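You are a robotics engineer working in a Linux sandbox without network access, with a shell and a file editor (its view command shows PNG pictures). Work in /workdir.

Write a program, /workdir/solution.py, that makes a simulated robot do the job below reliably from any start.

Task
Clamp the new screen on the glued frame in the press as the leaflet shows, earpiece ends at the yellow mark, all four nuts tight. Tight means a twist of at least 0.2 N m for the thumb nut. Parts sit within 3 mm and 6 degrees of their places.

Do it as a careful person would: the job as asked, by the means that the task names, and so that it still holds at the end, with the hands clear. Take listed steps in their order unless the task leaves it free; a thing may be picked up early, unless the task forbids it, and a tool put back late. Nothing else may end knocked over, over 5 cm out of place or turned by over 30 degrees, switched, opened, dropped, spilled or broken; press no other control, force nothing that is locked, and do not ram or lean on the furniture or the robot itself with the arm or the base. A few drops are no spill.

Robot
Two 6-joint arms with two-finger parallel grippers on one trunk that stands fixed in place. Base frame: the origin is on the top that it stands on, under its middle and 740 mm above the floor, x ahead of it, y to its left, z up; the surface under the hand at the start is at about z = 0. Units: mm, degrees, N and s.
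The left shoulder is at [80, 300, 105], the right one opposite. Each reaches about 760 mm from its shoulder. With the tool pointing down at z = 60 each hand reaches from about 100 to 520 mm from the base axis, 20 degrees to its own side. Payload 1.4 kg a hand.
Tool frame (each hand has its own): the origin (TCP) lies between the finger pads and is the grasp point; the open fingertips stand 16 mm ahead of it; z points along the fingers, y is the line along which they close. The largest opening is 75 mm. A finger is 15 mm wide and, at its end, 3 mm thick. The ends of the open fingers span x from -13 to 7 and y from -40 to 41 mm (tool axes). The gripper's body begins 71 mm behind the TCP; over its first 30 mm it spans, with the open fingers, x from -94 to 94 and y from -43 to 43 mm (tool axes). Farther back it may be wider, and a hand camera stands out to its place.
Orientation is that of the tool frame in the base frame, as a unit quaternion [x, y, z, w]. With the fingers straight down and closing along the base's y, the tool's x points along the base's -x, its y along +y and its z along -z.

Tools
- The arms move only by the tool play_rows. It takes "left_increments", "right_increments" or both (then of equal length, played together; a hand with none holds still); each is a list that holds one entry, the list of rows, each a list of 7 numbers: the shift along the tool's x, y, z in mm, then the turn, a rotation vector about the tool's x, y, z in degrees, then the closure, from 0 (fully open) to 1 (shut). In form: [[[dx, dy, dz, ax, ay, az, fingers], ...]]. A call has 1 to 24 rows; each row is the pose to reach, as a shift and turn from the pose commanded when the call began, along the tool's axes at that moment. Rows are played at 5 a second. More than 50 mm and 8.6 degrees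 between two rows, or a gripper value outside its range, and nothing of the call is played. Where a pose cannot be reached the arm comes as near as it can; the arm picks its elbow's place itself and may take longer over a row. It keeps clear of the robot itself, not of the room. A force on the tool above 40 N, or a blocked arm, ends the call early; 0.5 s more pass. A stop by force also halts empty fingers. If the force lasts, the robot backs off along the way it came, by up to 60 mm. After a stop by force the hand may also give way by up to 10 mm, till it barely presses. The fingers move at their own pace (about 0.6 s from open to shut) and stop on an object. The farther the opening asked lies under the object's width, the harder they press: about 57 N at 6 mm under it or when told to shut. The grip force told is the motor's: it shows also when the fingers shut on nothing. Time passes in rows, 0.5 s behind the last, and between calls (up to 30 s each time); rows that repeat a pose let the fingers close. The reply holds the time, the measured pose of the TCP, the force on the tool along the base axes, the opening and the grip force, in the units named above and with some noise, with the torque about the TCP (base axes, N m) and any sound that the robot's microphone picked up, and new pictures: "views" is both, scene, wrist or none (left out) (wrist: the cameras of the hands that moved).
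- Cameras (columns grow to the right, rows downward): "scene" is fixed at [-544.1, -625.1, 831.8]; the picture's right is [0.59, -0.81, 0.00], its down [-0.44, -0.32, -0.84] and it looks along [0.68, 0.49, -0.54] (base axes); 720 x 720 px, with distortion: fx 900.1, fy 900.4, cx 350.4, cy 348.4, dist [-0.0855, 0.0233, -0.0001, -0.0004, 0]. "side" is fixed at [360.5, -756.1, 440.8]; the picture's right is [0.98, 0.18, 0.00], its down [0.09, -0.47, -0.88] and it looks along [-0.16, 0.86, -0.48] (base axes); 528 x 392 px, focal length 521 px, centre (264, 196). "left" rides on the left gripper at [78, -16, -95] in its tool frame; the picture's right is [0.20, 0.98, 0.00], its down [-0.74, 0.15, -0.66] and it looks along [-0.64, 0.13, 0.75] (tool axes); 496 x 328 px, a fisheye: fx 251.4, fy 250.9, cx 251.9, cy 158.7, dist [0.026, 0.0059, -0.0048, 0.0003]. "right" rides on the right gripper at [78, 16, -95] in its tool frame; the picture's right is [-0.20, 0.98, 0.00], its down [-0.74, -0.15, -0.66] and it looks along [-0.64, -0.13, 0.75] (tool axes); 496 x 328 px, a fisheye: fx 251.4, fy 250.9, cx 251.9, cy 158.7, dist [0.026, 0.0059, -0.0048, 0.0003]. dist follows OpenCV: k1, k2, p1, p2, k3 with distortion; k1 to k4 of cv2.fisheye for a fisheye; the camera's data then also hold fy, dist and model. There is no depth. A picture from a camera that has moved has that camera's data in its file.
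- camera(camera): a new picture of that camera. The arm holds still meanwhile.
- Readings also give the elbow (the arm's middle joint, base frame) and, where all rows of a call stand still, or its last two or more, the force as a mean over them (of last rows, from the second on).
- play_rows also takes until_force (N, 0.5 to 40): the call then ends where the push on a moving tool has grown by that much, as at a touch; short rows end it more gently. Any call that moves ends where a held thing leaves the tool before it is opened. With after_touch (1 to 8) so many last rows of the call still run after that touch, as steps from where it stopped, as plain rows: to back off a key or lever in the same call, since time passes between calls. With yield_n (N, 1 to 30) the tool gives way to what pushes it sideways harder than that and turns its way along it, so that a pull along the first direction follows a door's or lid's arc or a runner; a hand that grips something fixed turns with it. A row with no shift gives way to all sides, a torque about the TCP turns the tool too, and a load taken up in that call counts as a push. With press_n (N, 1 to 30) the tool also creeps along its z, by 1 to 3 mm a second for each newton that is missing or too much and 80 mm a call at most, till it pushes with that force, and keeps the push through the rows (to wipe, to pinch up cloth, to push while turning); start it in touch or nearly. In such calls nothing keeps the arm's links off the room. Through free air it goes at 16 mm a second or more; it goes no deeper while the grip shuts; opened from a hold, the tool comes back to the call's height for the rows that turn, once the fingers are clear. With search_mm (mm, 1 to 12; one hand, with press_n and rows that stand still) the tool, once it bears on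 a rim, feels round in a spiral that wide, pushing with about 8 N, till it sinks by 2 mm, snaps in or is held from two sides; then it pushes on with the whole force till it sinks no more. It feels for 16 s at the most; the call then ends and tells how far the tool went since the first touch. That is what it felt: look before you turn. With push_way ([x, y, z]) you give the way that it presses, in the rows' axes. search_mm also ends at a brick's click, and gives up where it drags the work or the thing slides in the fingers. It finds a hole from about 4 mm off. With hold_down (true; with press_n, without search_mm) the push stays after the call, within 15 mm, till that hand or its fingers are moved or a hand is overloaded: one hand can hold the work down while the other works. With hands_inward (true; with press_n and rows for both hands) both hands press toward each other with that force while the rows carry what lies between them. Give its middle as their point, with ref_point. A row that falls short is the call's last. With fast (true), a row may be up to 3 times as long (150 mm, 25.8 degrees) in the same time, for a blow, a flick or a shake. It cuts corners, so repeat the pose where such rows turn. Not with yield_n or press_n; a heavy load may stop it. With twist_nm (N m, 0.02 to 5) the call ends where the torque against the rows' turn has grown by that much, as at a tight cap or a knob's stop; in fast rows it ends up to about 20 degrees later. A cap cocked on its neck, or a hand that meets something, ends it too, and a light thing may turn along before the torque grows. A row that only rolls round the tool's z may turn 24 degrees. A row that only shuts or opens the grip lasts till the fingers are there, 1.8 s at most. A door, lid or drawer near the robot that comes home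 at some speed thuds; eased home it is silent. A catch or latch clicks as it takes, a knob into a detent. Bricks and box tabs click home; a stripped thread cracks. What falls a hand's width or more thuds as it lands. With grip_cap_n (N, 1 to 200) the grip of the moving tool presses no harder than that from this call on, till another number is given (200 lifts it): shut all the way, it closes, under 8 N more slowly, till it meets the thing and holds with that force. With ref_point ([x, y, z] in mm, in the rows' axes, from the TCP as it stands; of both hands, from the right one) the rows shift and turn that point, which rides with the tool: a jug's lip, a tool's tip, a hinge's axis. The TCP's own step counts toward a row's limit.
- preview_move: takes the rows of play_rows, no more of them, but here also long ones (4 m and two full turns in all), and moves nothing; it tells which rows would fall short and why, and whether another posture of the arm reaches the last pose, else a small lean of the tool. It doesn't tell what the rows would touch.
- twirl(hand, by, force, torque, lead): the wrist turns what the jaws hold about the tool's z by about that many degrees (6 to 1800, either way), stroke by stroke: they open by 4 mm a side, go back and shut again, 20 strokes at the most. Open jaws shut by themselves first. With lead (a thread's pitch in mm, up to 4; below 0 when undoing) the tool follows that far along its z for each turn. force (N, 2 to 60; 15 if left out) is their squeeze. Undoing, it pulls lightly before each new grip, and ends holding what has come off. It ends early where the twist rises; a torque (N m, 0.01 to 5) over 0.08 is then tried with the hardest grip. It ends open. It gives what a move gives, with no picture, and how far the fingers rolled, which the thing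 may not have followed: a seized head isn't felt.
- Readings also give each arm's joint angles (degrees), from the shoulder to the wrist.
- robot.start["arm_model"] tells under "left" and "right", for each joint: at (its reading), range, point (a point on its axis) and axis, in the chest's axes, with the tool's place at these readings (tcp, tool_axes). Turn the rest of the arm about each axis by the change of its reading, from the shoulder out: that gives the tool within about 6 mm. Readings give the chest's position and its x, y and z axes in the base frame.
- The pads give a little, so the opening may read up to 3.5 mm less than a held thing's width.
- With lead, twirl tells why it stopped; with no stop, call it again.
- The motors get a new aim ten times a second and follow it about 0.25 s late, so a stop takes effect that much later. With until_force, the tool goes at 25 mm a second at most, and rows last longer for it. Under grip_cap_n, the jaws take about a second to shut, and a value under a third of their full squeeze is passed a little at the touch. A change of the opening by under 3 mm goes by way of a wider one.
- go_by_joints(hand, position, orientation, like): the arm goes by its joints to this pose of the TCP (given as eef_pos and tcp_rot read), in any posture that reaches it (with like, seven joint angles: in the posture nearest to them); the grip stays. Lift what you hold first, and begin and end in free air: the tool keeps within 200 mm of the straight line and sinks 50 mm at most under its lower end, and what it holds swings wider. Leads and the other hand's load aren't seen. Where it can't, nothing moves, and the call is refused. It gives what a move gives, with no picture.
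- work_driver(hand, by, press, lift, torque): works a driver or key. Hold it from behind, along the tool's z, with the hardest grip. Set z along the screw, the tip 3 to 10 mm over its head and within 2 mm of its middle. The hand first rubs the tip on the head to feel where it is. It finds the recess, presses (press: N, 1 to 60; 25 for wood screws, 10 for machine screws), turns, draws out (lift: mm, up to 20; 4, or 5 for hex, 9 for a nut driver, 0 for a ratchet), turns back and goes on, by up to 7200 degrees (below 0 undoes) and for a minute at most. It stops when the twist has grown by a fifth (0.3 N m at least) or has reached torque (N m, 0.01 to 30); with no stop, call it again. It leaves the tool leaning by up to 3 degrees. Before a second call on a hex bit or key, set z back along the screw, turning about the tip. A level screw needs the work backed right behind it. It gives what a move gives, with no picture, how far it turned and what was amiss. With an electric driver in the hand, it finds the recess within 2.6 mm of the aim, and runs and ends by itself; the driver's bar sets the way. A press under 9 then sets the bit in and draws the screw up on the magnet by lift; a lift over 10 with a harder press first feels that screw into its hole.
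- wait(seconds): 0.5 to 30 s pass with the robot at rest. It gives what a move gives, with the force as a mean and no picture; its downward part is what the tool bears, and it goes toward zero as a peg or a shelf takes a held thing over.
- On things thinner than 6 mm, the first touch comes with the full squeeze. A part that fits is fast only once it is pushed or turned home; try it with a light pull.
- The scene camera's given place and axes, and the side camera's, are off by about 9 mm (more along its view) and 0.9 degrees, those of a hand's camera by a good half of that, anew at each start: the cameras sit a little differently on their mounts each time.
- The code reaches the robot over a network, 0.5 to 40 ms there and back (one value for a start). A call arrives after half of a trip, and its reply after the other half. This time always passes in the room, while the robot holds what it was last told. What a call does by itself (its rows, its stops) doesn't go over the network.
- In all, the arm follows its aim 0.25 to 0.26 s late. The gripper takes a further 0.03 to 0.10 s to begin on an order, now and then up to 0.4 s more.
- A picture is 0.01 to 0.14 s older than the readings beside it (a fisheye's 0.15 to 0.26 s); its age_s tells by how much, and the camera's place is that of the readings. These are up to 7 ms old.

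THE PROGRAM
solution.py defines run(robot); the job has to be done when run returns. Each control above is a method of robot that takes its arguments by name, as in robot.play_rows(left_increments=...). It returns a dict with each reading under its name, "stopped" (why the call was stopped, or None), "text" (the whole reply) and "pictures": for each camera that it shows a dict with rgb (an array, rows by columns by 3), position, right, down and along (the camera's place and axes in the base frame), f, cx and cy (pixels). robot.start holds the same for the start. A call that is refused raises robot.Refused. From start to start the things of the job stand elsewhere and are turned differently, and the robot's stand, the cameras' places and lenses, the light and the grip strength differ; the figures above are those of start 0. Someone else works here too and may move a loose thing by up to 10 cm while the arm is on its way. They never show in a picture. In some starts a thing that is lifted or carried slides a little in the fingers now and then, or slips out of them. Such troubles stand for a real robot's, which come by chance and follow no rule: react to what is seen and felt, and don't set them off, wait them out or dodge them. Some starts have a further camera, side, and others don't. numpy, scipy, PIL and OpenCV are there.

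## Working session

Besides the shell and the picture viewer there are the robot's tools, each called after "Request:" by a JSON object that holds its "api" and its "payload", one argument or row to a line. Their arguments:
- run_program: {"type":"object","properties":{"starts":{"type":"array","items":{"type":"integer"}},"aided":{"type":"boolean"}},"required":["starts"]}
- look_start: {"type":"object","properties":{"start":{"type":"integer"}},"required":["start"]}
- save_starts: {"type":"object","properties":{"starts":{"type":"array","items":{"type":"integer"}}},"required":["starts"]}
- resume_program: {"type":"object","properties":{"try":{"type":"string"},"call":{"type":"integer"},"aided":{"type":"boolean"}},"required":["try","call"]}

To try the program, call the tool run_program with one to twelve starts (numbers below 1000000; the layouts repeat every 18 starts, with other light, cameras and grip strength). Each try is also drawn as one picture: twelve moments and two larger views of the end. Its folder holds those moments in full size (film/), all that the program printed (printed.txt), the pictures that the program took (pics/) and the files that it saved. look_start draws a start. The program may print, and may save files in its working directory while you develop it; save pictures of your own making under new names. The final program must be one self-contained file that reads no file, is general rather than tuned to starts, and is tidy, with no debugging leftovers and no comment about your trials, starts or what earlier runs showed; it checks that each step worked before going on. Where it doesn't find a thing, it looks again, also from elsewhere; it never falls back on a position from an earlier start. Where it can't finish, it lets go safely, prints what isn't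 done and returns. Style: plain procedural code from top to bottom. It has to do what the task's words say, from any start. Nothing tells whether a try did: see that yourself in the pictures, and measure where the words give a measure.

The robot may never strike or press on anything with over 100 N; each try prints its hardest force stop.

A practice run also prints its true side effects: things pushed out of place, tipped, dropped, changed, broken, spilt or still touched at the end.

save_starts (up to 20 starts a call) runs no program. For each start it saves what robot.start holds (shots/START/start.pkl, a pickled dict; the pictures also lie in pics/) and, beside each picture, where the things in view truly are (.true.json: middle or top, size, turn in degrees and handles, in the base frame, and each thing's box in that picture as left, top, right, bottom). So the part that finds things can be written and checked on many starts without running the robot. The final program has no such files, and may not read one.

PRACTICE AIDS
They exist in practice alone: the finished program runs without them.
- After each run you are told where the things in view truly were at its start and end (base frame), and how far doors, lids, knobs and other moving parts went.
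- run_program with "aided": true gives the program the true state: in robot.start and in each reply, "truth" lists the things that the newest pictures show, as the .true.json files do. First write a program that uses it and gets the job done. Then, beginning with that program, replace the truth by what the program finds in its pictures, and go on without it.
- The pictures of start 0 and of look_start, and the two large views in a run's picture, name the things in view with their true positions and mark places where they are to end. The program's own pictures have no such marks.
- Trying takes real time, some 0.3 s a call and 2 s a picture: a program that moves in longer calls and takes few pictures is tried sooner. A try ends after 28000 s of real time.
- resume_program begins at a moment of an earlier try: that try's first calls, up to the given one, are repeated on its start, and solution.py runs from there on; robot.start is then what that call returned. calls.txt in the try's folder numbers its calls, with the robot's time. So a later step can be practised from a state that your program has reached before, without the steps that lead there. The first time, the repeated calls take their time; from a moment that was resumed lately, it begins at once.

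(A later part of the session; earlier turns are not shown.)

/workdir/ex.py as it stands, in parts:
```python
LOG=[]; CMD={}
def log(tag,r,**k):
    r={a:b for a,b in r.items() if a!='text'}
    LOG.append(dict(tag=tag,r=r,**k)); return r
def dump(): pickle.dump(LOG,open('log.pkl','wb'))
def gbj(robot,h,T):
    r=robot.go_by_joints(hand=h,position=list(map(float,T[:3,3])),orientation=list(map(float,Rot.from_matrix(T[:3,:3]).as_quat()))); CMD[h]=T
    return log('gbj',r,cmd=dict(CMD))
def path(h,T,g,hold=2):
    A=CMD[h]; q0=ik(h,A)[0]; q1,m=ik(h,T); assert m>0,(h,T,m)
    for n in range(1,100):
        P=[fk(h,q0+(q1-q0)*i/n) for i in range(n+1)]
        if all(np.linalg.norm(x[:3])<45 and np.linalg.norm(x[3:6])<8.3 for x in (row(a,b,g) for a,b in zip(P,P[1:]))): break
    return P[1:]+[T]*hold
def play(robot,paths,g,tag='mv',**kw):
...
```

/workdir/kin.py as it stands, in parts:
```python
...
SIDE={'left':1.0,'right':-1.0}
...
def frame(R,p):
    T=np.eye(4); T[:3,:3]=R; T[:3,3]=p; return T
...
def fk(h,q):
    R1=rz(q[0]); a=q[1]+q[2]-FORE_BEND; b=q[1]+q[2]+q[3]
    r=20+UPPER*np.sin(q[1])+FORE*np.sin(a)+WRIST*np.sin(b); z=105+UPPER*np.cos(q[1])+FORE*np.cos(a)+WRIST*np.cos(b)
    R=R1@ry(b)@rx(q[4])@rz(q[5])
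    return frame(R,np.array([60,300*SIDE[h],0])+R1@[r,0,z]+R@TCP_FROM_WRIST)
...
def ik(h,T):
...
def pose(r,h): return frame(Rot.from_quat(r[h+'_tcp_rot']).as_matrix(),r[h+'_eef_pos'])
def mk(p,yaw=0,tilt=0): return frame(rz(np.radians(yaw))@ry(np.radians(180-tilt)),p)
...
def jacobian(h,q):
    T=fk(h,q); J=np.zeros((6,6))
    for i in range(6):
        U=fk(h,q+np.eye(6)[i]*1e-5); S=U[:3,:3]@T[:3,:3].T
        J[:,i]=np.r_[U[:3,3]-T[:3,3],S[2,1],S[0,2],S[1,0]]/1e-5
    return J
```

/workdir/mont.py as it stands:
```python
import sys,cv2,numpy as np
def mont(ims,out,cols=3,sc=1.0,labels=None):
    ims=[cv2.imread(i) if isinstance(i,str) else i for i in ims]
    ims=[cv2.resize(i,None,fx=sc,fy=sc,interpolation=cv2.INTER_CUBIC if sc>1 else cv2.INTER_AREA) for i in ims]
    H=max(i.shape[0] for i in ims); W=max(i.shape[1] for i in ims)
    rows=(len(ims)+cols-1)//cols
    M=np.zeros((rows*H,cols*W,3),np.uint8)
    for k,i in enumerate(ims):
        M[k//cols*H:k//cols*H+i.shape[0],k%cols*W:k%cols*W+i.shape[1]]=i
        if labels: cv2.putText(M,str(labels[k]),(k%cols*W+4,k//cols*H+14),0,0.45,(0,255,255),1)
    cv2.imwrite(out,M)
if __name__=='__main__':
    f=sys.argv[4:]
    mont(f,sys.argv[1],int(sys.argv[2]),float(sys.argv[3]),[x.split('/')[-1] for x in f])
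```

```bash
cd /workdir; cat > t12.py <<'E'
from vis import *
from mont import mont
np.set_printoptions(precision=2,suppress=True,linewidth=200)
for s in(12,8):
  L=pickle.load(open(f'runs/005_start{s}/log.pkl','rb'))
  for h in SIDE:
    E=np.array([np.linalg.norm((pose(e['r'],h)-e['T'])[:3,3]) for e in L if e['tag']=='fine' and e['h']==h]).reshape(-1,5); print(s,h,'mean',E.mean(0),'max',E.max(0))
for e in L:
    if e['tag']=='touch':
        r=e['r']; h='left'; print(e['cmd'][h][2,3],(pose(r,h)-e['cmd'][h])[:3,3],np.degrees(ik(h,pose(r,h))[0]-ik(h,e['cmd'][h])[0]),r['left_ft_force'])
L=pickle.load(open(f'runs/005_start12/log.pkl','rb'))
mont([cv2.cvtColor(((e['r']['pictures']['right']['rgb'][::-1,::-1]/255.)**.6*255).astype(np.uint8),cv2.COLOR_RGB2BGR)[60:,80:400] for e in L if e['tag']=='side'],'v/a.png',3,2)
E
python3 t12.py
```

```text
12 left mean [1.83 1.88 1.01 1.05 0.92] max [2.45 4.33 2.04 1.84 1.47]
12 right mean [1.69 1.61 1.47 1.17 0.92] max [3.16 3.23 2.59 2.59 1.4 ]
8 left mean [1.67 1.72 1.49 1.09 0.99] max [2.56 3.17 2.25 2.19 2.92]
8 right mean [1.25 1.93 1.49 1.22 1.19] max [2.58 3.52 2.67 2.47 2.88]
70.0 [ 0.5 -1.8  6.3] [ 0.05 -0.06 -1.43  1.09  0.41 -0.6 ] [0.5, 0.1, -1.0]
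55.0 [-0.4 -1.4  5.3] [ 0.01 -0.24 -0.92  0.87  0.39 -0.64] [1.0, -1.3, 1.0]
50.0 [ 0.3 -1.5  6.2] [ 0.05 -0.28 -1.08  0.96  0.41 -0.44] [0.0, -0.1, 0.1]
47.0 [-0.4 -1.3  5.6] [ 0.01 -0.46 -0.67  0.72  0.41 -0.32] [-0.3, -0.1, -0.6]
44.0 [-0.1 -0.7  6.1] [ 0.1  -0.51 -0.71  0.81  0.41 -0.3 ] [0.4, -0.6, 0.7]
41.0 [ 0.4 -1.4  5.8] [ 0.07 -0.32 -0.94  0.85  0.41 -0.34] [0.4, 0.0, 1.1]
38.0 [ 0.7 -1.1  5.6] [ 0.13 -0.31 -0.9   0.81  0.41 -0.28] [-0.5, -0.5, 0.3]
35.0 [ 0.8 -1.2  5.9] [ 0.12 -0.3  -0.98  0.89  0.41 -0.28] [0.4, -0.5, 0.5]
32.0 [ 1.  -1.4  8.2] [ 0.11 -0.37 -1.42  1.38  0.41 -0.21] [0.3, -1.2, 4.5]
29.0 [ 0.9 -1.6 11.2] [ 0.04 -0.64 -1.69  1.79  0.31 -0.28] [0.1, -1.7, 6.0]
26.0 [ 0.9 -1.6 14. ] [ 0.04 -0.79 -2.11  2.36  0.31 -0.28] [0.9, -3.8, 7.0]
23.0 [ 1.1 -1.2 16.8] [ 0.06 -1.09 -2.29  2.71  0.21 -0.26] [0.4, -1.6, 8.5]
35.0 [ 1.  -1.   5.4] [ 0.08 -0.54 -0.5   0.38  0.21 -0.25] [0.4, -0.3, 2.4]
50.0 [-3.1  2.4 -4.6] [ 0.13  0.03  1.06 -0.36  0.24 -0.19] [-0.5, 1.0, 0.1]
110.0 [-0.4 -0.4 -5.2] [ 0.04  0.59  0.29 -0.27  0.26 -0.12] [-0.6, 0.7, -0.4]
70.0 [-0.5  1.3  2.1] [-0.17 -0.44 -0.    0.29 -0.75 -0.12] [0.3, -0.7, 0.2]
55.0 [0.9 1.4 5.8] [-0.04 -0.79 -0.32  0.52 -0.67 -0.01] [-0.2, -0.5, 0.6]
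50.0 [0.8 1.3 5.3] [-0.08 -0.71 -0.34  0.55 -0.71 -0.02] [-0.7, -0.1, 0.3]
47.0 [0.9 1.5 4.8] [-0.03 -0.78 -0.11  0.3  -0.66  0.  ] [0.5, 0.1, 0.6]
44.0 [1.3 0.8 4.8] [-0.1  -0.66 -0.26  0.3  -0.68 -0.08] [0.9, -1.2, 0.8]
41.0 [0.3 1.  4.7] [-0.16 -0.78 -0.09  0.35 -0.73 -0.1 ] [-0.6, 0.6, 0.9]
38.0 [1.1 1.  5.2] [-0.07 -0.84 -0.09  0.21 -0.64 -0.07] [0.1, -0.5, 0.5]
35.0 [0.5 1.1 5.2] [-0.13 -0.8  -0.19  0.48 -0.72 -0.07] [0.2, -0.1, 1.8]
32.0 [0.4 1.  8.1] [-0.1  -0.97 -0.65  1.19 -0.59  0.13] [-0.4, 0.0, 4.0]
29.0 [ 0.5  1.  11. ] [-0.14 -1.21 -1.02  1.71 -0.72 -0.09] [-0.1, 0.7, 7.3]
26.0 [ 0.4  0.9 13.8] [-0.1  -1.48 -1.29  2.19 -0.58 -0.08] [-1.7, 2.4, 8.6]
23.0 [ 0.   0.5 16.5] [-0.17 -1.83 -1.44  2.54 -0.56 -0.19] [-0.3, 2.7, 10.3]
35.0 [-0.3  0.3  4.9] [-0.16 -0.97  0.19  0.1  -0.42 -0.1 ] [-1.1, 0.6, 2.4]
50.0 [-1.6  1.2 -3.6] [-0.14 -0.05  0.81 -0.59 -0.48 -0.12] [0.5, 0.1, 0.3]
110.0 [-1.1  1.1 -7.1] [-0.14  0.39  0.93 -0.65 -0.52 -0.09] [-1.5, 0.4, -0.6]
```

View /workdir/v/a.png

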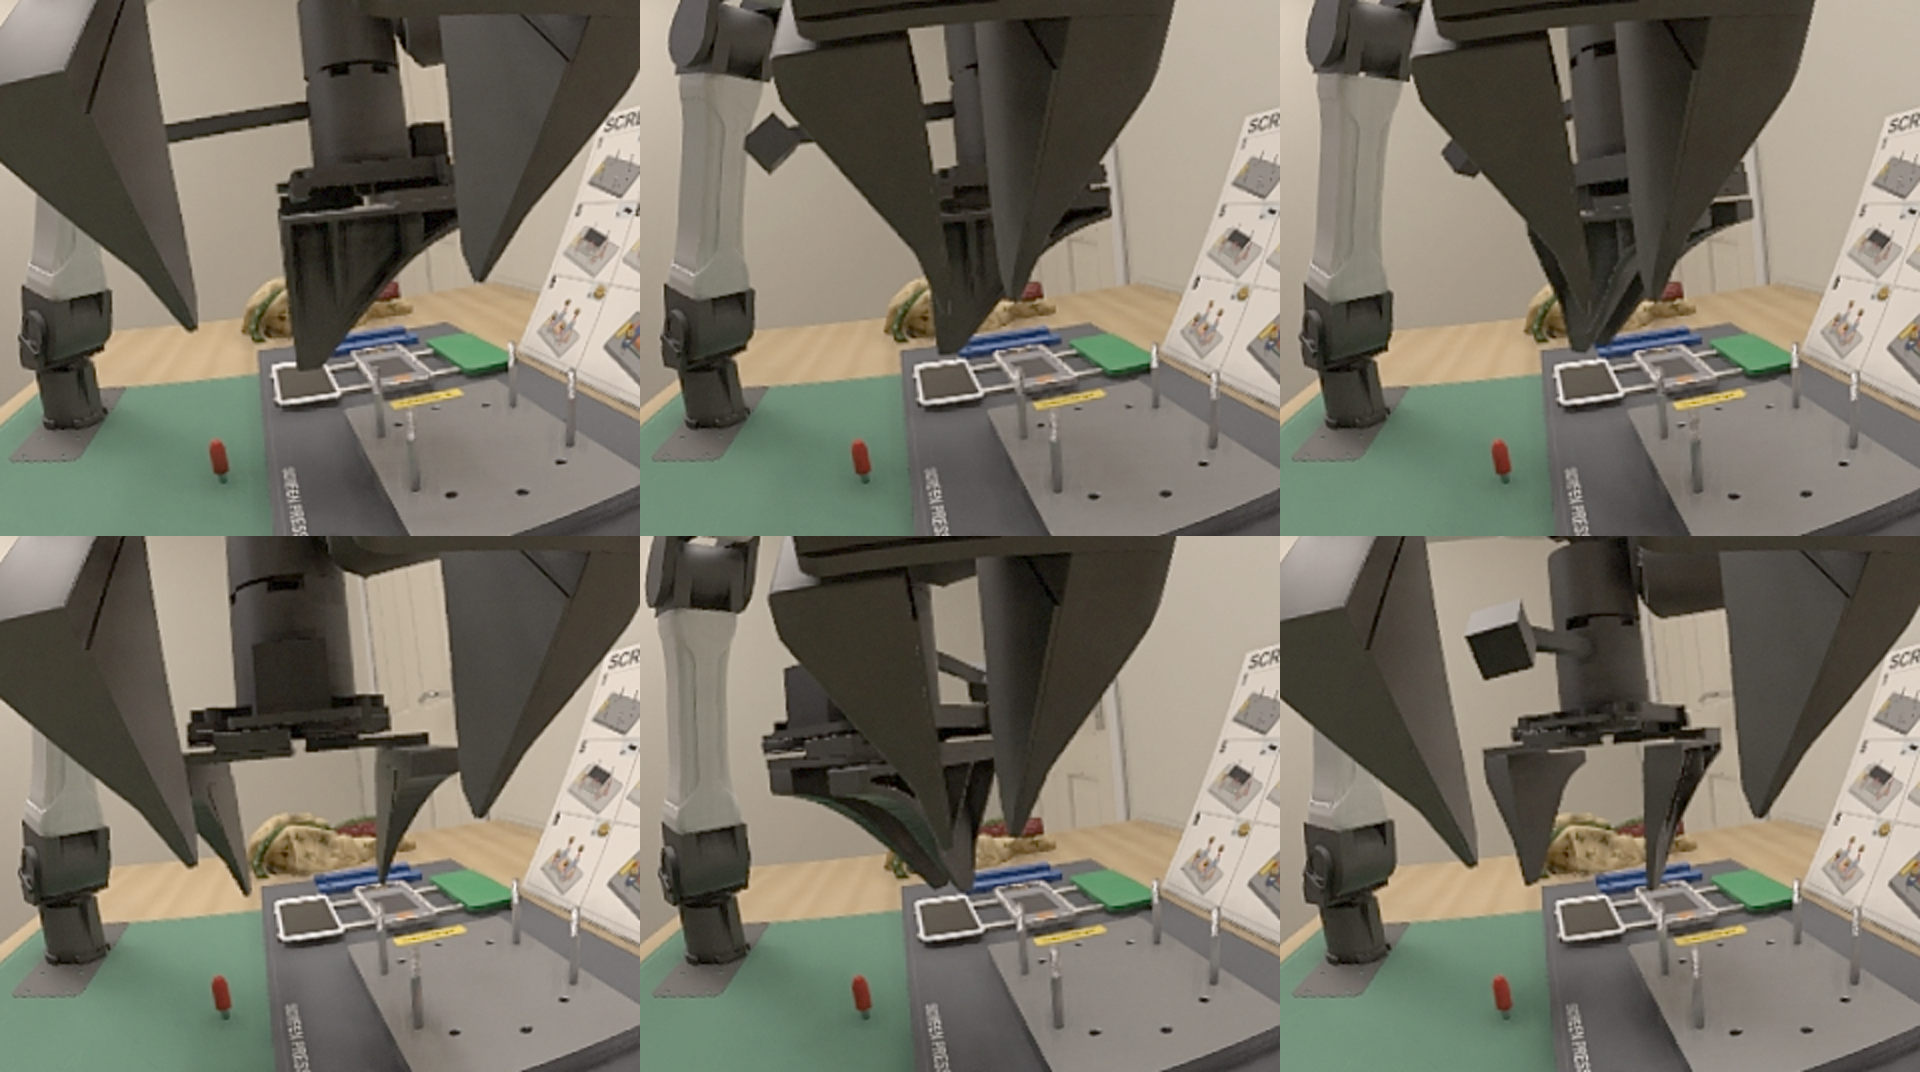

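```bash
cd /workdir; cat > t13.py <<'E'
from vis import *
np.set_printoptions(precision=2,suppress=True,linewidth=200,formatter={'float':lambda v:f'{v:5.2f}'})
L=pickle.load(open(f'runs/005_start12/log.pkl','rb'))
n=0
for e in L:
    if e['tag']=='fine' and e['h']=='left':
        h='left'; r=e['r']; qt=ik(h,e['T'])[0]; q=ik(h,pose(r,h))[0]; qc=ik(h,e['cmd'][h])[0]; a=np.array(r['left_joint angles']); qj=np.array([-a[0],a[1],a[3],a[4],90-a[5],-a[6]])
        print(e['it'],'cmd',np.degrees(qc-qt),'q',np.degrees(q-qt),'xyz',(pose(r,h)-e['T'])[:3,3],'qj',qj-np.degrees(q))
        n+=1
        if n>=30: break
E
python3 t13.py
```

```text
0 cmd [-0.25  0.66  0.62 -0.45  0.42  0.42] q [ 0.00  0.57 -0.25  0.47  0.28  0.42] xyz [-0.82 -0.36 -1.80] qj [-0.03 -0.02  0.11 -0.09 -0.06 -0.14]
1 cmd [-0.25 -0.49  0.87 -0.92 -0.29 -0.29] q [-0.16  0.30  0.59 -0.49 -0.12 -0.15] xyz [-1.02 -0.26 -4.20] qj [-0.07  0.05 -0.03  0.07 -0.05 -0.07]
2 cmd [ 0.17 -0.79 -0.43  0.32  0.29  0.29] q [ 0.02 -0.36  0.55 -0.15  0.18  0.24] xyz [-1.82  0.24 -0.90] qj [-0.04  0.01 -0.08  0.02  0.05 -0.06]
3 cmd [ 0.17  0.49 -0.98  0.46 -0.29 -0.29] q [ 0.02  0.11 -0.39  0.15 -0.05  0.10] xyz [ 1.28 -0.06  1.30] qj [ 0.05 -0.06  0.05 -0.07 -0.02 -0.02]
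4 cmd [ 0.17 -0.49  0.43 -0.32 -0.29 -0.29] q [ 0.06  0.05 -0.02  0.07 -0.00 -0.09] xyz [-0.12  0.34 -0.20] qj [ 0.01 -0.00  0.09 -0.09 -0.07 -0.02]
0 cmd [-0.25 -0.34  0.62 -0.45 -0.42 -0.42] q [-0.03  0.32  0.11 -0.01 -0.11 -0.21] xyz [-0.42  0.21 -2.40] qj [ 0.07 -0.04  0.02 -0.08  0.11  0.05]
1 cmd [-0.25 -0.66 -0.43 -0.45  0.29  0.29] q [-0.14  0.09  0.03  0.01  0.06 -0.08] xyz [-0.72 -0.89 -0.70] qj [-0.02 -0.02  0.09 -0.10  0.04  0.02]
2 cmd [ 0.18 -0.76 -0.43 -0.45  0.29  0.29] q [ 0.04  0.05  0.04 -0.07  0.07  0.20] xyz [ 0.18  0.11 -0.50] qj [ 0.00  0.02 -0.02 -0.02  0.02  0.04]
3 cmd [-0.18 -0.81 -0.43  0.31  0.29 -0.29] q [ 0.01 -0.15  0.07 -0.06  0.26  0.16] xyz [-0.32 -0.49  0.60] qj [ 0.03  0.02 -0.05  0.07  0.04 -0.02]
4 cmd [-0.18  0.49 -0.50  0.32 -0.29 -0.45] q [-0.07 -0.07  0.07 -0.08  0.00 -0.15] xyz [-0.22 -0.49  0.10] qj [ 0.00 -0.06  0.05 -0.01 -0.11 -0.02]
0 cmd [ 0.25  0.70  0.62 -0.45  0.42  0.42] q [ 0.12  0.30  0.02  0.05 -0.13 -0.04] xyz [ 0.13  1.02 -1.50] qj [-0.04  0.04 -0.07  0.03 -0.07  0.03]
1 cmd [-0.17 -0.49  0.62 -0.45  0.55  0.42] q [-0.13  0.24  0.10  0.01  0.47  0.40] xyz [-1.17 -1.38 -1.60] qj [-0.09 -0.00  0.05 -0.03 -0.08 -0.02]
2 cmd [ 0.18 -0.73 -0.43 -0.45 -0.29 -0.29] q [ 0.07  0.05  0.05 -0.21  0.08  0.00] xyz [ 0.63 -0.18 -0.40] qj [ 0.01  0.09 -0.10  0.09  0.01 -0.02]
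3 cmd [-0.17 -0.78 -0.43  0.31 -0.29 -0.29] q [-0.02 -0.19 -0.03 -0.13  0.05 -0.10] xyz [ 0.43 -0.58  1.10] qj [-0.09  0.03 -0.02  0.01 -0.05 -0.02]
4 cmd [-0.17  0.49 -0.43  0.44 -0.29 -0.29] q [-0.05  0.08 -0.14  0.18 -0.04  0.01] xyz [-0.17 -0.08  0.20] qj [ 0.04 -0.05  0.09 -0.10  0.04 -0.03]
0 cmd [-0.25  0.70  0.62 -0.45 -0.42 -0.42] q [ 0.15  0.18  0.22 -0.15  0.10  0.27] xyz [ 0.09  0.88 -1.90] qj [ 0.07  0.07  0.03 -0.05  0.11  0.07]
1 cmd [-0.40 -0.49 -0.43  0.32 -0.52 -0.69] q [-0.18  0.13 -0.05  0.22 -0.25 -0.26] xyz [-0.81  0.08 -0.50] qj [ 0.01  0.02 -0.00  0.08 -0.04 -0.01]
2 cmd [ 0.18 -0.62 -0.43 -0.32  0.29  0.29] q [ 0.13  0.02  0.03 -0.21  0.12  0.26] xyz [ 0.89 -0.02 -0.20] qj [-0.00  0.02 -0.07  0.01 -0.01 -0.03]
3 cmd [-0.17 -0.62 -0.43  0.31 -0.29 -0.29] q [-0.11  0.07 -0.11 -0.03 -0.04 -0.07] xyz [ 0.19 -0.82  0.20] qj [-0.07 -0.02 -0.03  0.03 -0.05  0.01]
4 cmd [ 0.18 -0.68  0.43  0.32 -0.29 -0.29] q [ 0.11 -0.20  0.08 -0.13  0.02 -0.08] xyz [ 0.49  0.28  0.70] qj [ 0.01  0.05 -0.13  0.03 -0.01  0.01]
0 cmd [ 0.05  0.70  0.62 -0.45  0.42  0.42] q [-0.14  0.00  0.37 -0.21 -0.15 -0.19] xyz [-1.00 -0.27 -1.70] qj [ 0.04 -0.04 -0.03  0.07  0.10  0.16]
1 cmd [ 0.19  0.70 -0.43  0.32  0.57  0.61] q [-0.00  0.23  0.26  0.14 -0.05  0.06] xyz [-1.60  0.83 -2.60] qj [-0.00  0.03 -0.02  0.02  0.00  0.01]
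2 cmd [ 0.19 -0.49 -0.69 -0.32  0.57  0.61] q [-0.11  0.20 -0.39  0.24  0.13  0.29] xyz [ 0.40 -1.07  0.60] qj [ 0.00 -0.04  0.03 -0.08  0.13 -0.02]
3 cmd [ 0.30 -0.69  0.43 -0.55 -0.29 -0.29] q [ 0.04 -0.08 -0.05 -0.26 -0.31 -0.21] xyz [ 1.60  0.43  0.80] qj [ 0.05  0.04 -0.01  0.02  0.06 -0.02]
4 cmd [-0.17  0.49  0.43  0.32  0.29  0.29] q [-0.15  0.05  0.01  0.21 -0.01 -0.10] xyz [-1.30 -0.57 -0.40] qj [-0.05 -0.09  0.13 -0.05 -0.03  0.07]
0 cmd [-0.25 -0.08  0.62 -0.45 -0.42 -0.42] q [ 0.10  0.09 -0.16  0.36  0.19  0.05] xyz [-0.53  0.58  0.00] qj [ 0.06  0.08 -0.03  0.02 -0.00 -0.02]
1 cmd [-0.35 -0.49  0.78 -0.81 -0.61 -0.42] q [-0.18  0.15  0.16 -0.07 -0.27  0.11] xyz [-0.53  0.08 -1.60] qj [ 0.04 -0.07  0.04 -0.14  0.06 -0.08]
2 cmd [ 0.18 -0.64 -0.43  0.31  0.29 -0.42] q [-0.09 -0.01  0.22 -0.16 -0.14 -0.19] xyz [-0.43 -0.02 -0.90] qj [ 0.05 -0.01 -0.02  0.04  0.03  0.02]
3 cmd [ 0.26 -0.64 -0.65  0.47  0.44  0.29] q [ 0.18 -0.07  0.12 -0.14  0.18  0.17] xyz [ 0.47  0.58 -0.10] qj [-0.02  0.04 -0.02  0.02 -0.09 -0.14]
4 cmd [-0.18  0.49 -0.77  0.61 -0.29 -0.29] q [-0.09 -0.10 -0.02  0.05 -0.17 -0.04] xyz [-0.13 -0.02  0.70] qj [-0.05  0.08 -0.18  0.14 -0.04  0.07]
```

```bash
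cd /workdir; cat kin.py ex.py > solution.py; cat >> solution.py <<'E'
LAG=np.radians([.25,.7,.65,.45,.42,.42])
def run(robot):
    r=log('start',robot.start); rng=np.random.default_rng(1)
    for h in SIDE: gbj(robot,h,mk([330,320*SIDE[h],150],0,10))
    pat=np.array([1,1,-1,1,1,1])
    for k in range(7):
      T={h:mk([rng.uniform(280,430),rng.uniform(130,300)*SIDE[h],100],rng.uniform(-70,40)*SIDE[h],rng.uniform(15,25)) for h in SIDE}
      U={h:frame(np.eye(3),[rng.uniform(-5,5),rng.uniform(-5,5),30])@T[h] for h in SIDE}
      if min(ik(h,U[h])[1] for h in SIDE)<3: continue
      qt={h:ik(h,T[h])[0] for h in SIDE}
      for S in range(5):
        r=play(robot,{h:path(h,U[h],0,0) for h in SIDE},0); qc={}; mid={h:qt[h].copy() for h in SIDE}
        for it in range(4):
            P={}
            for h in SIDE:
                q=ik(h,pose(r,h))[0]; e=qt[h]-q
                if S in(0,1):
                    if it==0:
                        s=np.clip(e/np.radians(.15),-1,1); qc[h]=qt[h]+s*LAG*0.8
                        Q=[q+e*f+s*LAG*0.8 for f in(.3,.6,.8,.92,.97,1)]
                    else:
                        old=qc[h].copy(); lag=old-q
                        if S==0:
                            for j in range(6):
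                                if abs(e[j])>np.radians([.04,.07,.1,.1,.12,.2][j]): qc[h][j]=q[j]+0.8*e[j]+np.sign(e[j])*max(np.sign(e[j])*lag[j],0.6*LAG[j])
                        else:
                            from scipy.optimize import lsq_linear
                            J=jacobian(h,q); d=(T[h]-pose(r,h))[:3,3]; s=np.sign(lag); go=np.abs(lag)>0.45*LAG
                            A=np.vstack([J[:3]*[[1],[1],[.5]],np.diag([150,150,150,100,80,20])])
                            lo=np.where(go&(s<0),-1,-1e-9); hi=np.where(go&(s>0),1,1e-9)
                            dq=lsq_linear(A,np.r_[d*[1,1,.5],np.zeros(6)],(lo,hi)).x
                            qc[h]=qc[h]+dq
                        Q=[old+(qc[h]-old)*f for f in(.4,.75,1)]
                else:
                    amp={2:[1.6,-1.4,1.2,-1,.8,-.6,.3,0],3:[1.4,1.4,-1.15,-1.15,.9,.9,-.65,-.65,.4,0],4:[2.4,-2,1.6,-1.2,.8,-.4,0]}[S]
                    Q=[]
                    if it==0: Q=[q+e*f for f in(.35,.7)]
                    else: mid[h]+=0.7*e
                    Q+=[mid[h]+a*pat*LAG for a in amp]
                P[h]=[fk(h,x) for x in Q]
            r=play(robot,P,0,'fine'); LOG[-1].update(T=T,it=it,S=S)
    dump()
E
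cat > t12.py <<'E'
from vis import *
import glob,sys
np.set_printoptions(precision=2,suppress=True,linewidth=200)
Ls=[pickle.load(open(f,'rb')) for f in glob.glob(f'runs/{sys.argv[1]}_*/log.pkl')]
for S in range(6):
    E=np.array([[(pose(e['r'],h)-e['T'][h])[:3,3] for h in SIDE] for L in Ls for e in L if e['tag']=='fine' and e['S']==S])
    if not len(E): continue
    E=E.reshape(-1,4,2,3); xy=np.hypot(E[...,0],E[...,1]); print(S,len(E),'xy mean',xy.mean((0,2)),'p90',np.percentile(xy,90,axis=(0,2)),'z mean',E[...,2].mean((0,2)),'sd',E[...,2].std((0,2)))
E
```

```text
(no output)
```

Request:
{"api": "run_program", "payload": {
  "starts": [1,2]
}}

```text
start 1: the program ran to its end; ended at 300 s after 177 calls; force stops 0; side effects: none; picture: runs/006_start1/film.png
truly, at the start (base frame, mm): bed pad middle [480.0, 305.0, 18.0], turned -90.0 degrees; glued frame middle [390.0, 305.0, 19.0], turned -90.0 degrees; new screen middle [300.0, 305.0, 17.0], turned -90.0 degrees; pressure plate middle [478.0, -115.0, 14.0], turned -90.0 degrees; stop peg middle [256.0, 16.0, 25.0], turned 66.0 degrees; stop peg middle [174.0, -46.0, 17.0], turned -38.0 degrees; stop peg middle [372.0, -271.0, 25.0], turned 37.0 degrees; stop peg middle [337.0, -349.0, 17.0], turned 22.0 degrees; stop peg middle [210.0, -219.0, 17.0], turned 74.0 degrees; stop peg middle [403.0, -354.0, 17.0], turned -125.0 degrees; clamp bar middle [390.0, 405.0, 13.0], turned -90.0 degrees; clamp bar middle [390.0, 455.0, 13.0], turned -90.0 degrees; nylon spacer middle [469.0, -204.0, 13.0], turned -42.0 degrees; nylon spacer middle [317.0, 222.0, 13.0], turned -2.0 degrees; nylon spacer middle [459.0, -315.0, 5.0], turned 16.0 degrees; nylon spacer middle [263.0, -221.0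, 13.0], turned -151.0 degrees
truly, at the end (base frame, mm): bed pad middle [480.0, 305.0, 18.0], turned -90.0 degrees; glued frame middle [390.0, 305.0, 19.0], turned -90.0 degrees; new screen middle [300.0, 305.0, 17.0], turned -90.0 degrees; pressure plate middle [478.0, -115.0, 14.0], turned -90.0 degrees; stop peg middle [256.0, 16.0, 25.0], turned 66.0 degrees; stop peg middle [174.0, -46.0, 17.0], turned -38.0 degrees; stop peg middle [372.0, -271.0, 25.0], turned 37.0 degrees; stop peg middle [337.0, -349.0, 17.0], turned 22.0 degrees; stop peg middle [210.0, -219.0, 17.0], turned 74.0 degrees; stop peg middle [403.0, -354.0, 17.0], turned -125.0 degrees; clamp bar middle [390.0, 405.0, 13.0], turned -90.0 degrees; clamp bar middle [390.0, 455.0, 13.0], turned -90.0 degrees; nylon spacer middle [469.0, -204.0, 13.0], turned -42.0 degrees; nylon spacer middle [317.0, 222.0, 13.0], turned -2.0 degrees; nylon spacer middle [459.0, -315.0, 5.0], turned 16.0 degrees; nylon spacer middle [263.0, -221.0, 13.0], turned -151.0 degrees

start 2: the program ran to its end; ended at 300 s after 177 calls; force stops 0; side effects: none; picture: runs/006_start2/film.png
truly, at the start (base frame, mm): bed pad middle [480.0, 305.0, 18.0], turned -90.0 degrees; glued frame middle [390.0, 305.0, 19.0], turned -90.0 degrees; new screen middle [300.0, 305.0, 17.0], turned -90.0 degrees; pressure plate middle [478.0, -115.0, 14.0], turned -90.0 degrees; stop peg middle [402.0, -275.0, 25.0], turned 153.0 degrees; stop peg middle [497.0, 144.0, 25.0], turned -36.0 degrees; stop peg middle [376.0, -171.0, 25.0], turned 6.0 degrees; stop peg middle [365.0, -346.0, 17.0], turned 24.0 degrees; stop peg middle [474.0, -278.0, 25.0], turned -171.0 degrees; stop peg middle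 [448.0, -241.0, 25.0], turned -113.0 degrees; clamp bar middle [178.0, 55.0, 5.0], turned -42.0 degrees; clamp bar middle [390.0, 455.0, 13.0], turned -90.0 degrees; nylon spacer middle [610.0, -146.0, 5.0], turned -148.0 degrees; nylon spacer middle [266.0, -222.0, 13.0], turned 52.0 degrees; nylon spacer middle [245.0, -46.0, 7.0], turned -91.0 degrees; nylon spacer middle [224.0, -86.0, 5.0], turned -142.0 degrees
truly, at the end (base frame, mm): bed pad middle [480.0, 305.0, 18.0], turned -90.0 degrees; glued frame middle [390.0, 305.0, 19.0], turned -90.0 degrees; new screen middle [300.0, 305.0, 17.0], turned -90.0 degrees; pressure plate middle [478.0, -115.0, 14.0], turned -90.0 degrees; stop peg middle [402.0, -275.0, 25.0], turned 153.0 degrees; stop peg middle [497.0, 144.0, 25.0], turned -36.0 degrees; stop peg middle [376.0, -171.0, 25.0], turned 6.0 degrees; stop peg middle [365.0, -346.0, 17.0], turned 24.0 degrees; stop peg middle [474.0, -278.0, 25.0], turned -171.0 degrees; stop peg middle [448.0, -241.0, 25.0], turned -113.0 degrees; clamp bar middle [178.0, 55.0, 5.0], turned -42.0 degrees; clamp bar middle [390.0, 455.0, 13.0], turned -90.0 degrees; nylon spacer middle [610.0, -146.0, 5.0], turned -148.0 degrees; nylon spacer middle [266.0, -222.0, 13.0], turned 52.0 degrees; nylon spacer middle [245.0, -46.0, 7.0], turned -91.0 degrees; nylon spacer middle [224.0, -86.0, 5.0], turned -142.0 degrees
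```

```bash
cd /workdir; python3 t12.py 006
```

```text
0 14 xy mean [0.96 0.75 0.83 0.71] p90 [1.76 1.07 1.51 1.03] z mean [ 0.02 -1.01 -0.74 -0.41] sd [0.67 0.89 0.93 0.81]
1 14 xy mean [1.02 0.77 0.75 0.74] p90 [1.71 1.14 1.11 1.18] z mean [-0.28 -0.78 -0.94 -1.  ] sd [0.86 0.94 0.91 0.97]
2 14 xy mean [0.74 0.58 0.43 0.46] p90 [1.24 0.88 0.7  0.78] z mean [ 0.35 -0.37 -0.54 -0.34] sd [0.72 0.51 0.47 0.53]
3 14 xy mean [1.48 0.71 0.68 0.7 ] p90 [2.63 1.25 1.14 1.18] z mean [-1.29  0.03  0.16  0.04] sd [0.68 0.62 0.6  0.47]
4 14 xy mean [0.96 0.67 0.63 0.62] p90 [1.71 1.2  1.02 0.99] z mean [-0.35 -0.62 -0.2  -0.09] sd [0.82 0.38 0.5  0.5 ]
```

```bash
cd /workdir && ls && cat kin.py && cat ex.py && cat vis.py
```

```text
ex.py
explore_lib.py
kin.py
mont.py
pics
runs
shots
solution.py
start0
t1.py
t10.py
t11.py
t12.py
t13.py
t2.py
t3.py
t4.py
t5.py
t6.py
t7.py
t8.py
t9.py
v
vis.py
import numpy as np, pickle, time, cv2
from scipy.spatial.transform import Rotation as Rot
SIDE={'left':1.0,'right':-1.0}
UPPER,FORE,FORE_BEND,WRIST=264.0,252.25,np.radians(13.76),74.0
TCP_FROM_WRIST=np.array([44.0,0,166.3])
def rx(a): c,s=np.cos(a),np.sin(a); return np.array([[1,0,0],[0,c,-s],[0,s,c]])
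def ry(a): c,s=np.cos(a),np.sin(a); return np.array([[c,0,s],[0,1,0],[-s,0,c]])
def rz(a): c,s=np.cos(a),np.sin(a); return np.array([[c,-s,0],[s,c,0],[0,0,1]])
def frame(R,p):
    T=np.eye(4); T[:3,:3]=R; T[:3,3]=p; return T
def inv(T): return frame(T[:3,:3].T,-T[:3,:3].T@T[:3,3])
def fk(h,q):
    R1=rz(q[0]); a=q[1]+q[2]-FORE_BEND; b=q[1]+q[2]+q[3]
    r=20+UPPER*np.sin(q[1])+FORE*np.sin(a)+WRIST*np.sin(b); z=105+UPPER*np.cos(q[1])+FORE*np.cos(a)+WRIST*np.cos(b)
    R=R1@ry(b)@rx(q[4])@rz(q[5])
    return frame(R,np.array([60,300*SIDE[h],0])+R1@[r,0,z]+R@TCP_FROM_WRIST)
LO=np.radians([-140,-88,2,-88,-88,-118]); HI=np.radians([140,118,175,88,88,118])
def ik(h,T):
    R=T[:3,:3]; W=T[:3,3]-R@TCP_FROM_WRIST-[60,300*SIDE[h],105]
    q0=np.arctan2(W[1],W[0]); M=rz(-q0)@R
    b=np.arctan2(M[0,2],M[2,2])%(2*np.pi); q4=-np.arcsin(np.clip(M[1,2],-1,1)); q5=np.arctan2(M[1,0],M[1,1])
    r=np.hypot(W[0],W[1])-20-WRIST*np.sin(b); z=W[2]-WRIST*np.cos(b)
    c=(r*r+z*z-UPPER**2-FORE**2)/(2*UPPER*FORE); e=np.arccos(np.clip(c,-1,1))
    q1=np.arctan2(r,z)-np.arctan2(FORE*np.sin(e),UPPER+FORE*np.cos(e)); q2=e+FORE_BEND
    q=np.array([q0,q1,q2,b-q1-q2,q4,q5])
    return q,np.degrees(min(np.min(q-LO),np.min(HI-q),e-0.3))
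def pose(r,h): return frame(Rot.from_quat(r[h+'_tcp_rot']).as_matrix(),r[h+'_eef_pos'])
def mk(p,yaw=0,tilt=0): return frame(rz(np.radians(yaw))@ry(np.radians(180-tilt)),p)
def row(A,B,g):
    D=inv(A)@B; return [*map(float,D[:3,3]),*map(float,Rot.from_matrix(D[:3,:3]).as_rotvec(degrees=True)),float(g)]
def rays(pic,uv):
    K=np.array([[pic['f'],0,pic['cx']],[0,pic.get('fy',pic['f']),pic['cy']],[0,0,1]]); uv=np.asarray(uv,float).reshape(-1,2)
    m=(uv-K[:2,2])/[K[0,0],K[1,1]]
    if pic.get('model')=='fisheye':
        td=np.maximum(np.hypot(*m.T),1e-9); t=td.copy(); k=pic['dist']
        for _ in range(6): t=td/(1+k[0]*t**2+k[1]*t**4+k[2]*t**6+k[3]*t**8)
        return np.c_[m*(np.sin(t)/td)[:,None],np.cos(t)]
    m=cv2.undistortPoints(uv[:,None],K,np.asarray(pic.get('dist',np.zeros(5)),float))[:,0]
    d=np.c_[m,np.ones(len(m))]; return d/np.linalg.norm(d,axis=1)[:,None]
def pixels(pic,X):
    X=np.asarray(X,float); x,y,z=X[...,0],X[...,1],X[...,2]; k=pic.get('dist',np.zeros(5))
    if pic.get('model')=='fisheye':
        r=np.maximum(np.hypot(x,y),1e-9); t=np.arctan2(r,z); t2=np.minimum(t*t,2.5); s=t*(1+t2*(k[0]+t2*(k[1]+t2*(k[2]+t2*k[3]))))/r; u,v=x*s,y*s
    else:
        z=np.maximum(z,1); x,y=x/z,y/z; r2=np.minimum(x*x+y*y,1); s=1+r2*(k[0]+r2*(k[1]+r2*k[4]))
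        u=x*s+2*k[2]*x*y+k[3]*(r2+2*x*x); v=y*s+2*k[3]*x*y+k[2]*(r2+2*y*y)
    return np.stack([pic['f']*u+pic['cx'],pic.get('fy',pic['f'])*v+pic['cy']],-1)
def campose(pic):
    U,_,V=np.linalg.svd(np.c_[pic['right'],pic['down'],pic['along']]); return frame(U@V,pic['position'])
def apply(T,X): return np.asarray(X,float)@T[:3,:3].T+T[:3,3]
def project(pic,C,X): return pixels(pic,apply(inv(C),X))
def on_plane(pic,C,uv,z):
    d=rays(pic,uv)@C[:3,:3].T; return C[:3,3]+d*((z-C[2,3])/d[:,2])[:,None]
def twist(v): return frame(Rot.from_rotvec(v[3:]).as_matrix(),v[:3])
def jacobian(h,q):
    T=fk(h,q); J=np.zeros((6,6))
    for i in range(6):
        U=fk(h,q+np.eye(6)[i]*1e-5); S=U[:3,:3]@T[:3,:3].T
        J[:,i]=np.r_[U[:3,3]-T[:3,3],S[2,1],S[0,2],S[1,0]]/1e-5
    return J
LOG=[]; CMD={}
def log(tag,r,**k):
    r={a:b for a,b in r.items() if a!='text'}
    LOG.append(dict(tag=tag,r=r,**k)); return r
def dump(): pickle.dump(LOG,open('log.pkl','wb'))
def gbj(robot,h,T):
    r=robot.go_by_joints(hand=h,position=list(map(float,T[:3,3])),orientation=list(map(float,Rot.from_matrix(T[:3,:3]).as_quat()))); CMD[h]=T
    return log('gbj',r,cmd=dict(CMD))
def path(h,T,g,hold=2):
    A=CMD[h]; q0=ik(h,A)[0]; q1,m=ik(h,T); assert m>0,(h,T,m)
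    for n in range(1,100):
        P=[fk(h,q0+(q1-q0)*i/n) for i in range(n+1)]
        if all(np.linalg.norm(x[:3])<45 and np.linalg.norm(x[3:6])<8.3 for x in (row(a,b,g) for a,b in zip(P,P[1:]))): break
    return P[1:]+[T]*hold
def play(robot,paths,g,tag='mv',**kw):
    n=max(len(p) for p in paths.values()); paths={h:p+[p[-1]]*(n-len(p)) for h,p in paths.items()}
    for i in range(0,n,24):
        k=dict(kw)
        if i+24<n: k.pop('views',None)
        r=robot.play_rows(**{h+'_increments':[[row(CMD[h],T,g) for T in p[i:i+24]]] for h,p in paths.items()},**k)
        for h,p in paths.items(): CMD[h]=p[i:i+24][-1]
        if r['stopped'] or 'reach' in r['text']: print(r['text'])
    return log(tag,r,cmd=dict(CMD))
def aim(p,yaw,tilt,d,roll=0):
    T=mk([0,0,0],yaw,tilt)@frame(rx(np.radians(roll)),[0,0,0]); R=T[:3,:3]
    return frame(R,np.array(p)-R@(np.array([78,0,-95])+d*np.array([-0.5,0,0.866])))
from kin import *
def edge_offsets(chan,uv,normal,reach,sign=1):
    s=np.arange(-reach-1.5,reach+1.6,0.5); tang=normal[:,::-1]*[1,-1]; prof=0
    for a in(-0.8,0,0.8):
        g=(uv+a*tang)[:,None]+s[None,:,None]*normal[:,None]
        prof=prof+cv2.remap(chan,g.astype(np.float32),None,cv2.INTER_LINEAR,borderMode=cv2.BORDER_REPLICATE)/3
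    d=(prof[:,:-3]-prof[:,3:]); d=d*sign if sign else np.abs(d); s=(s[:-3]+s[3:])/2
    peak=(d[:,1:-1]>=d[:,:-2])&(d[:,1:-1]>=d[:,2:])
    k=np.argmax(np.where(peak,d[:,1:-1]*(1-0.4*np.abs(s[1:-1])/reach),-1e9),1)+1; i=np.arange(len(k))
    a,b,c=d[i,k-1],d[i,k],d[i,k+1]
    return s[k]+0.25*(a-c)/np.minimum(a-2*b+c,-1e-9),np.where(peak[i,k-1],b,0)
def along(P,step,closed=False,margin=0.0):
    P=np.asarray(P,float); Q=np.roll(P,-1,0); X=[];D=[]
    for a,b in list(zip(P,Q))[:None if closed else -1]:
        l=np.linalg.norm(b-a); n=max(1,int(round((l-2*margin)/step)))
        X.append(a+(b-a)*((margin+(l-2*margin)*(np.arange(n)+0.5)/n)/l)[:,None]); D.append(np.tile((b-a)/l,(n,1)))
    return np.vstack(X),np.vstack(D)
def normals(pic,X,D):
    uv=pixels(pic,X); t=pixels(pic,X+0.2*D)-uv; t/=np.maximum(np.linalg.norm(t,axis=1),1e-9)[:,None]
    return uv,t[:,::-1]*[-1,1]
def nominal_mount(h):
    turn=rz(np.radians(-11.69*SIDE[h]))
    return frame(turn@ry(np.radians(-41.0))@rz(np.pi/2),turn@[79.5,0,-95.3])
FINGER=np.array([[-49.48,2.33,-35.28],[-7.16,-0.09,12.26],[6.97,0.23,16.0],[7.13,2.94,15.88],[7.37,7.66,-11.76],[7.26,24.41,-51.64],[6.15,25.3,-58.02]])
FINGER_ODD=np.array([[0,-0.17,0],[1.28,0,1.47],[0,0,0],[0,0,0],[0.21,-0.24,0],[0.06,-1.22,2.26],[-0.64,-0.48,0]])
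def finger_line(h,sg,w): return (FINGER+sg*SIDE[h]*FINGER_ODD+[0,w/2,0])*[1,sg,1]
def free_mask(pic,h,M,w,grow=3):
    m=np.zeros(pic['rgb'].shape[:2],np.uint8); Mi=inv(M)
    for sg in(-1,1):
        P=finger_line(h,sg,w); P=np.vstack([P,P[-1]+[0,0,-16],P[0]+[0,0,-45]])
        cv2.fillPoly(m,[np.round(pixels(pic,apply(Mi,along(P,3,True)[0]))).astype(np.int32)],1)
    P=np.array([[7,-65,-62],[7,65,-62],[7,65,-110],[7,-65,-110.]])
    cv2.fillPoly(m,[np.round(pixels(pic,apply(Mi,along(P,3,True)[0]))).astype(np.int32)],1)
    m=cv2.dilate(m,cv2.getStructuringElement(cv2.MORPH_ELLIPSE,(2*grow+1,2*grow+1)))
    m[:2]=m[-2:]=1; m[:,:2]=m[:,-2:]=1
    v,u=np.indices(m.shape); m[np.hypot(u-pic['cx'],v-pic['cy'])>272]=1
    return m==0
def inside(mask,uv):
    u=np.round(uv).astype(int); ok=(u[:,0]>=0)&(u[:,0]<mask.shape[1])&(u[:,1]>=0)&(u[:,1]<mask.shape[0])
    return ok&mask[np.clip(u[:,1],0,mask.shape[0]-1),np.clip(u[:,0],0,mask.shape[1]-1)]
def rect_edges(cx,cy,a,b,z,step,margin):
    return along([[cx-a,cy-b,z],[cx+a,cy-b,z],[cx+a,cy+b,z],[cx-a,cy+b,z]],step,True,margin)
def ring(c,r,n):
    a=(np.arange(n)+0.5)*2*np.pi/n; return np.asarray(c)+r*np.c_[np.cos(a),np.sin(a),0*a],np.c_[-np.sin(a),np.cos(a),0*a]
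```

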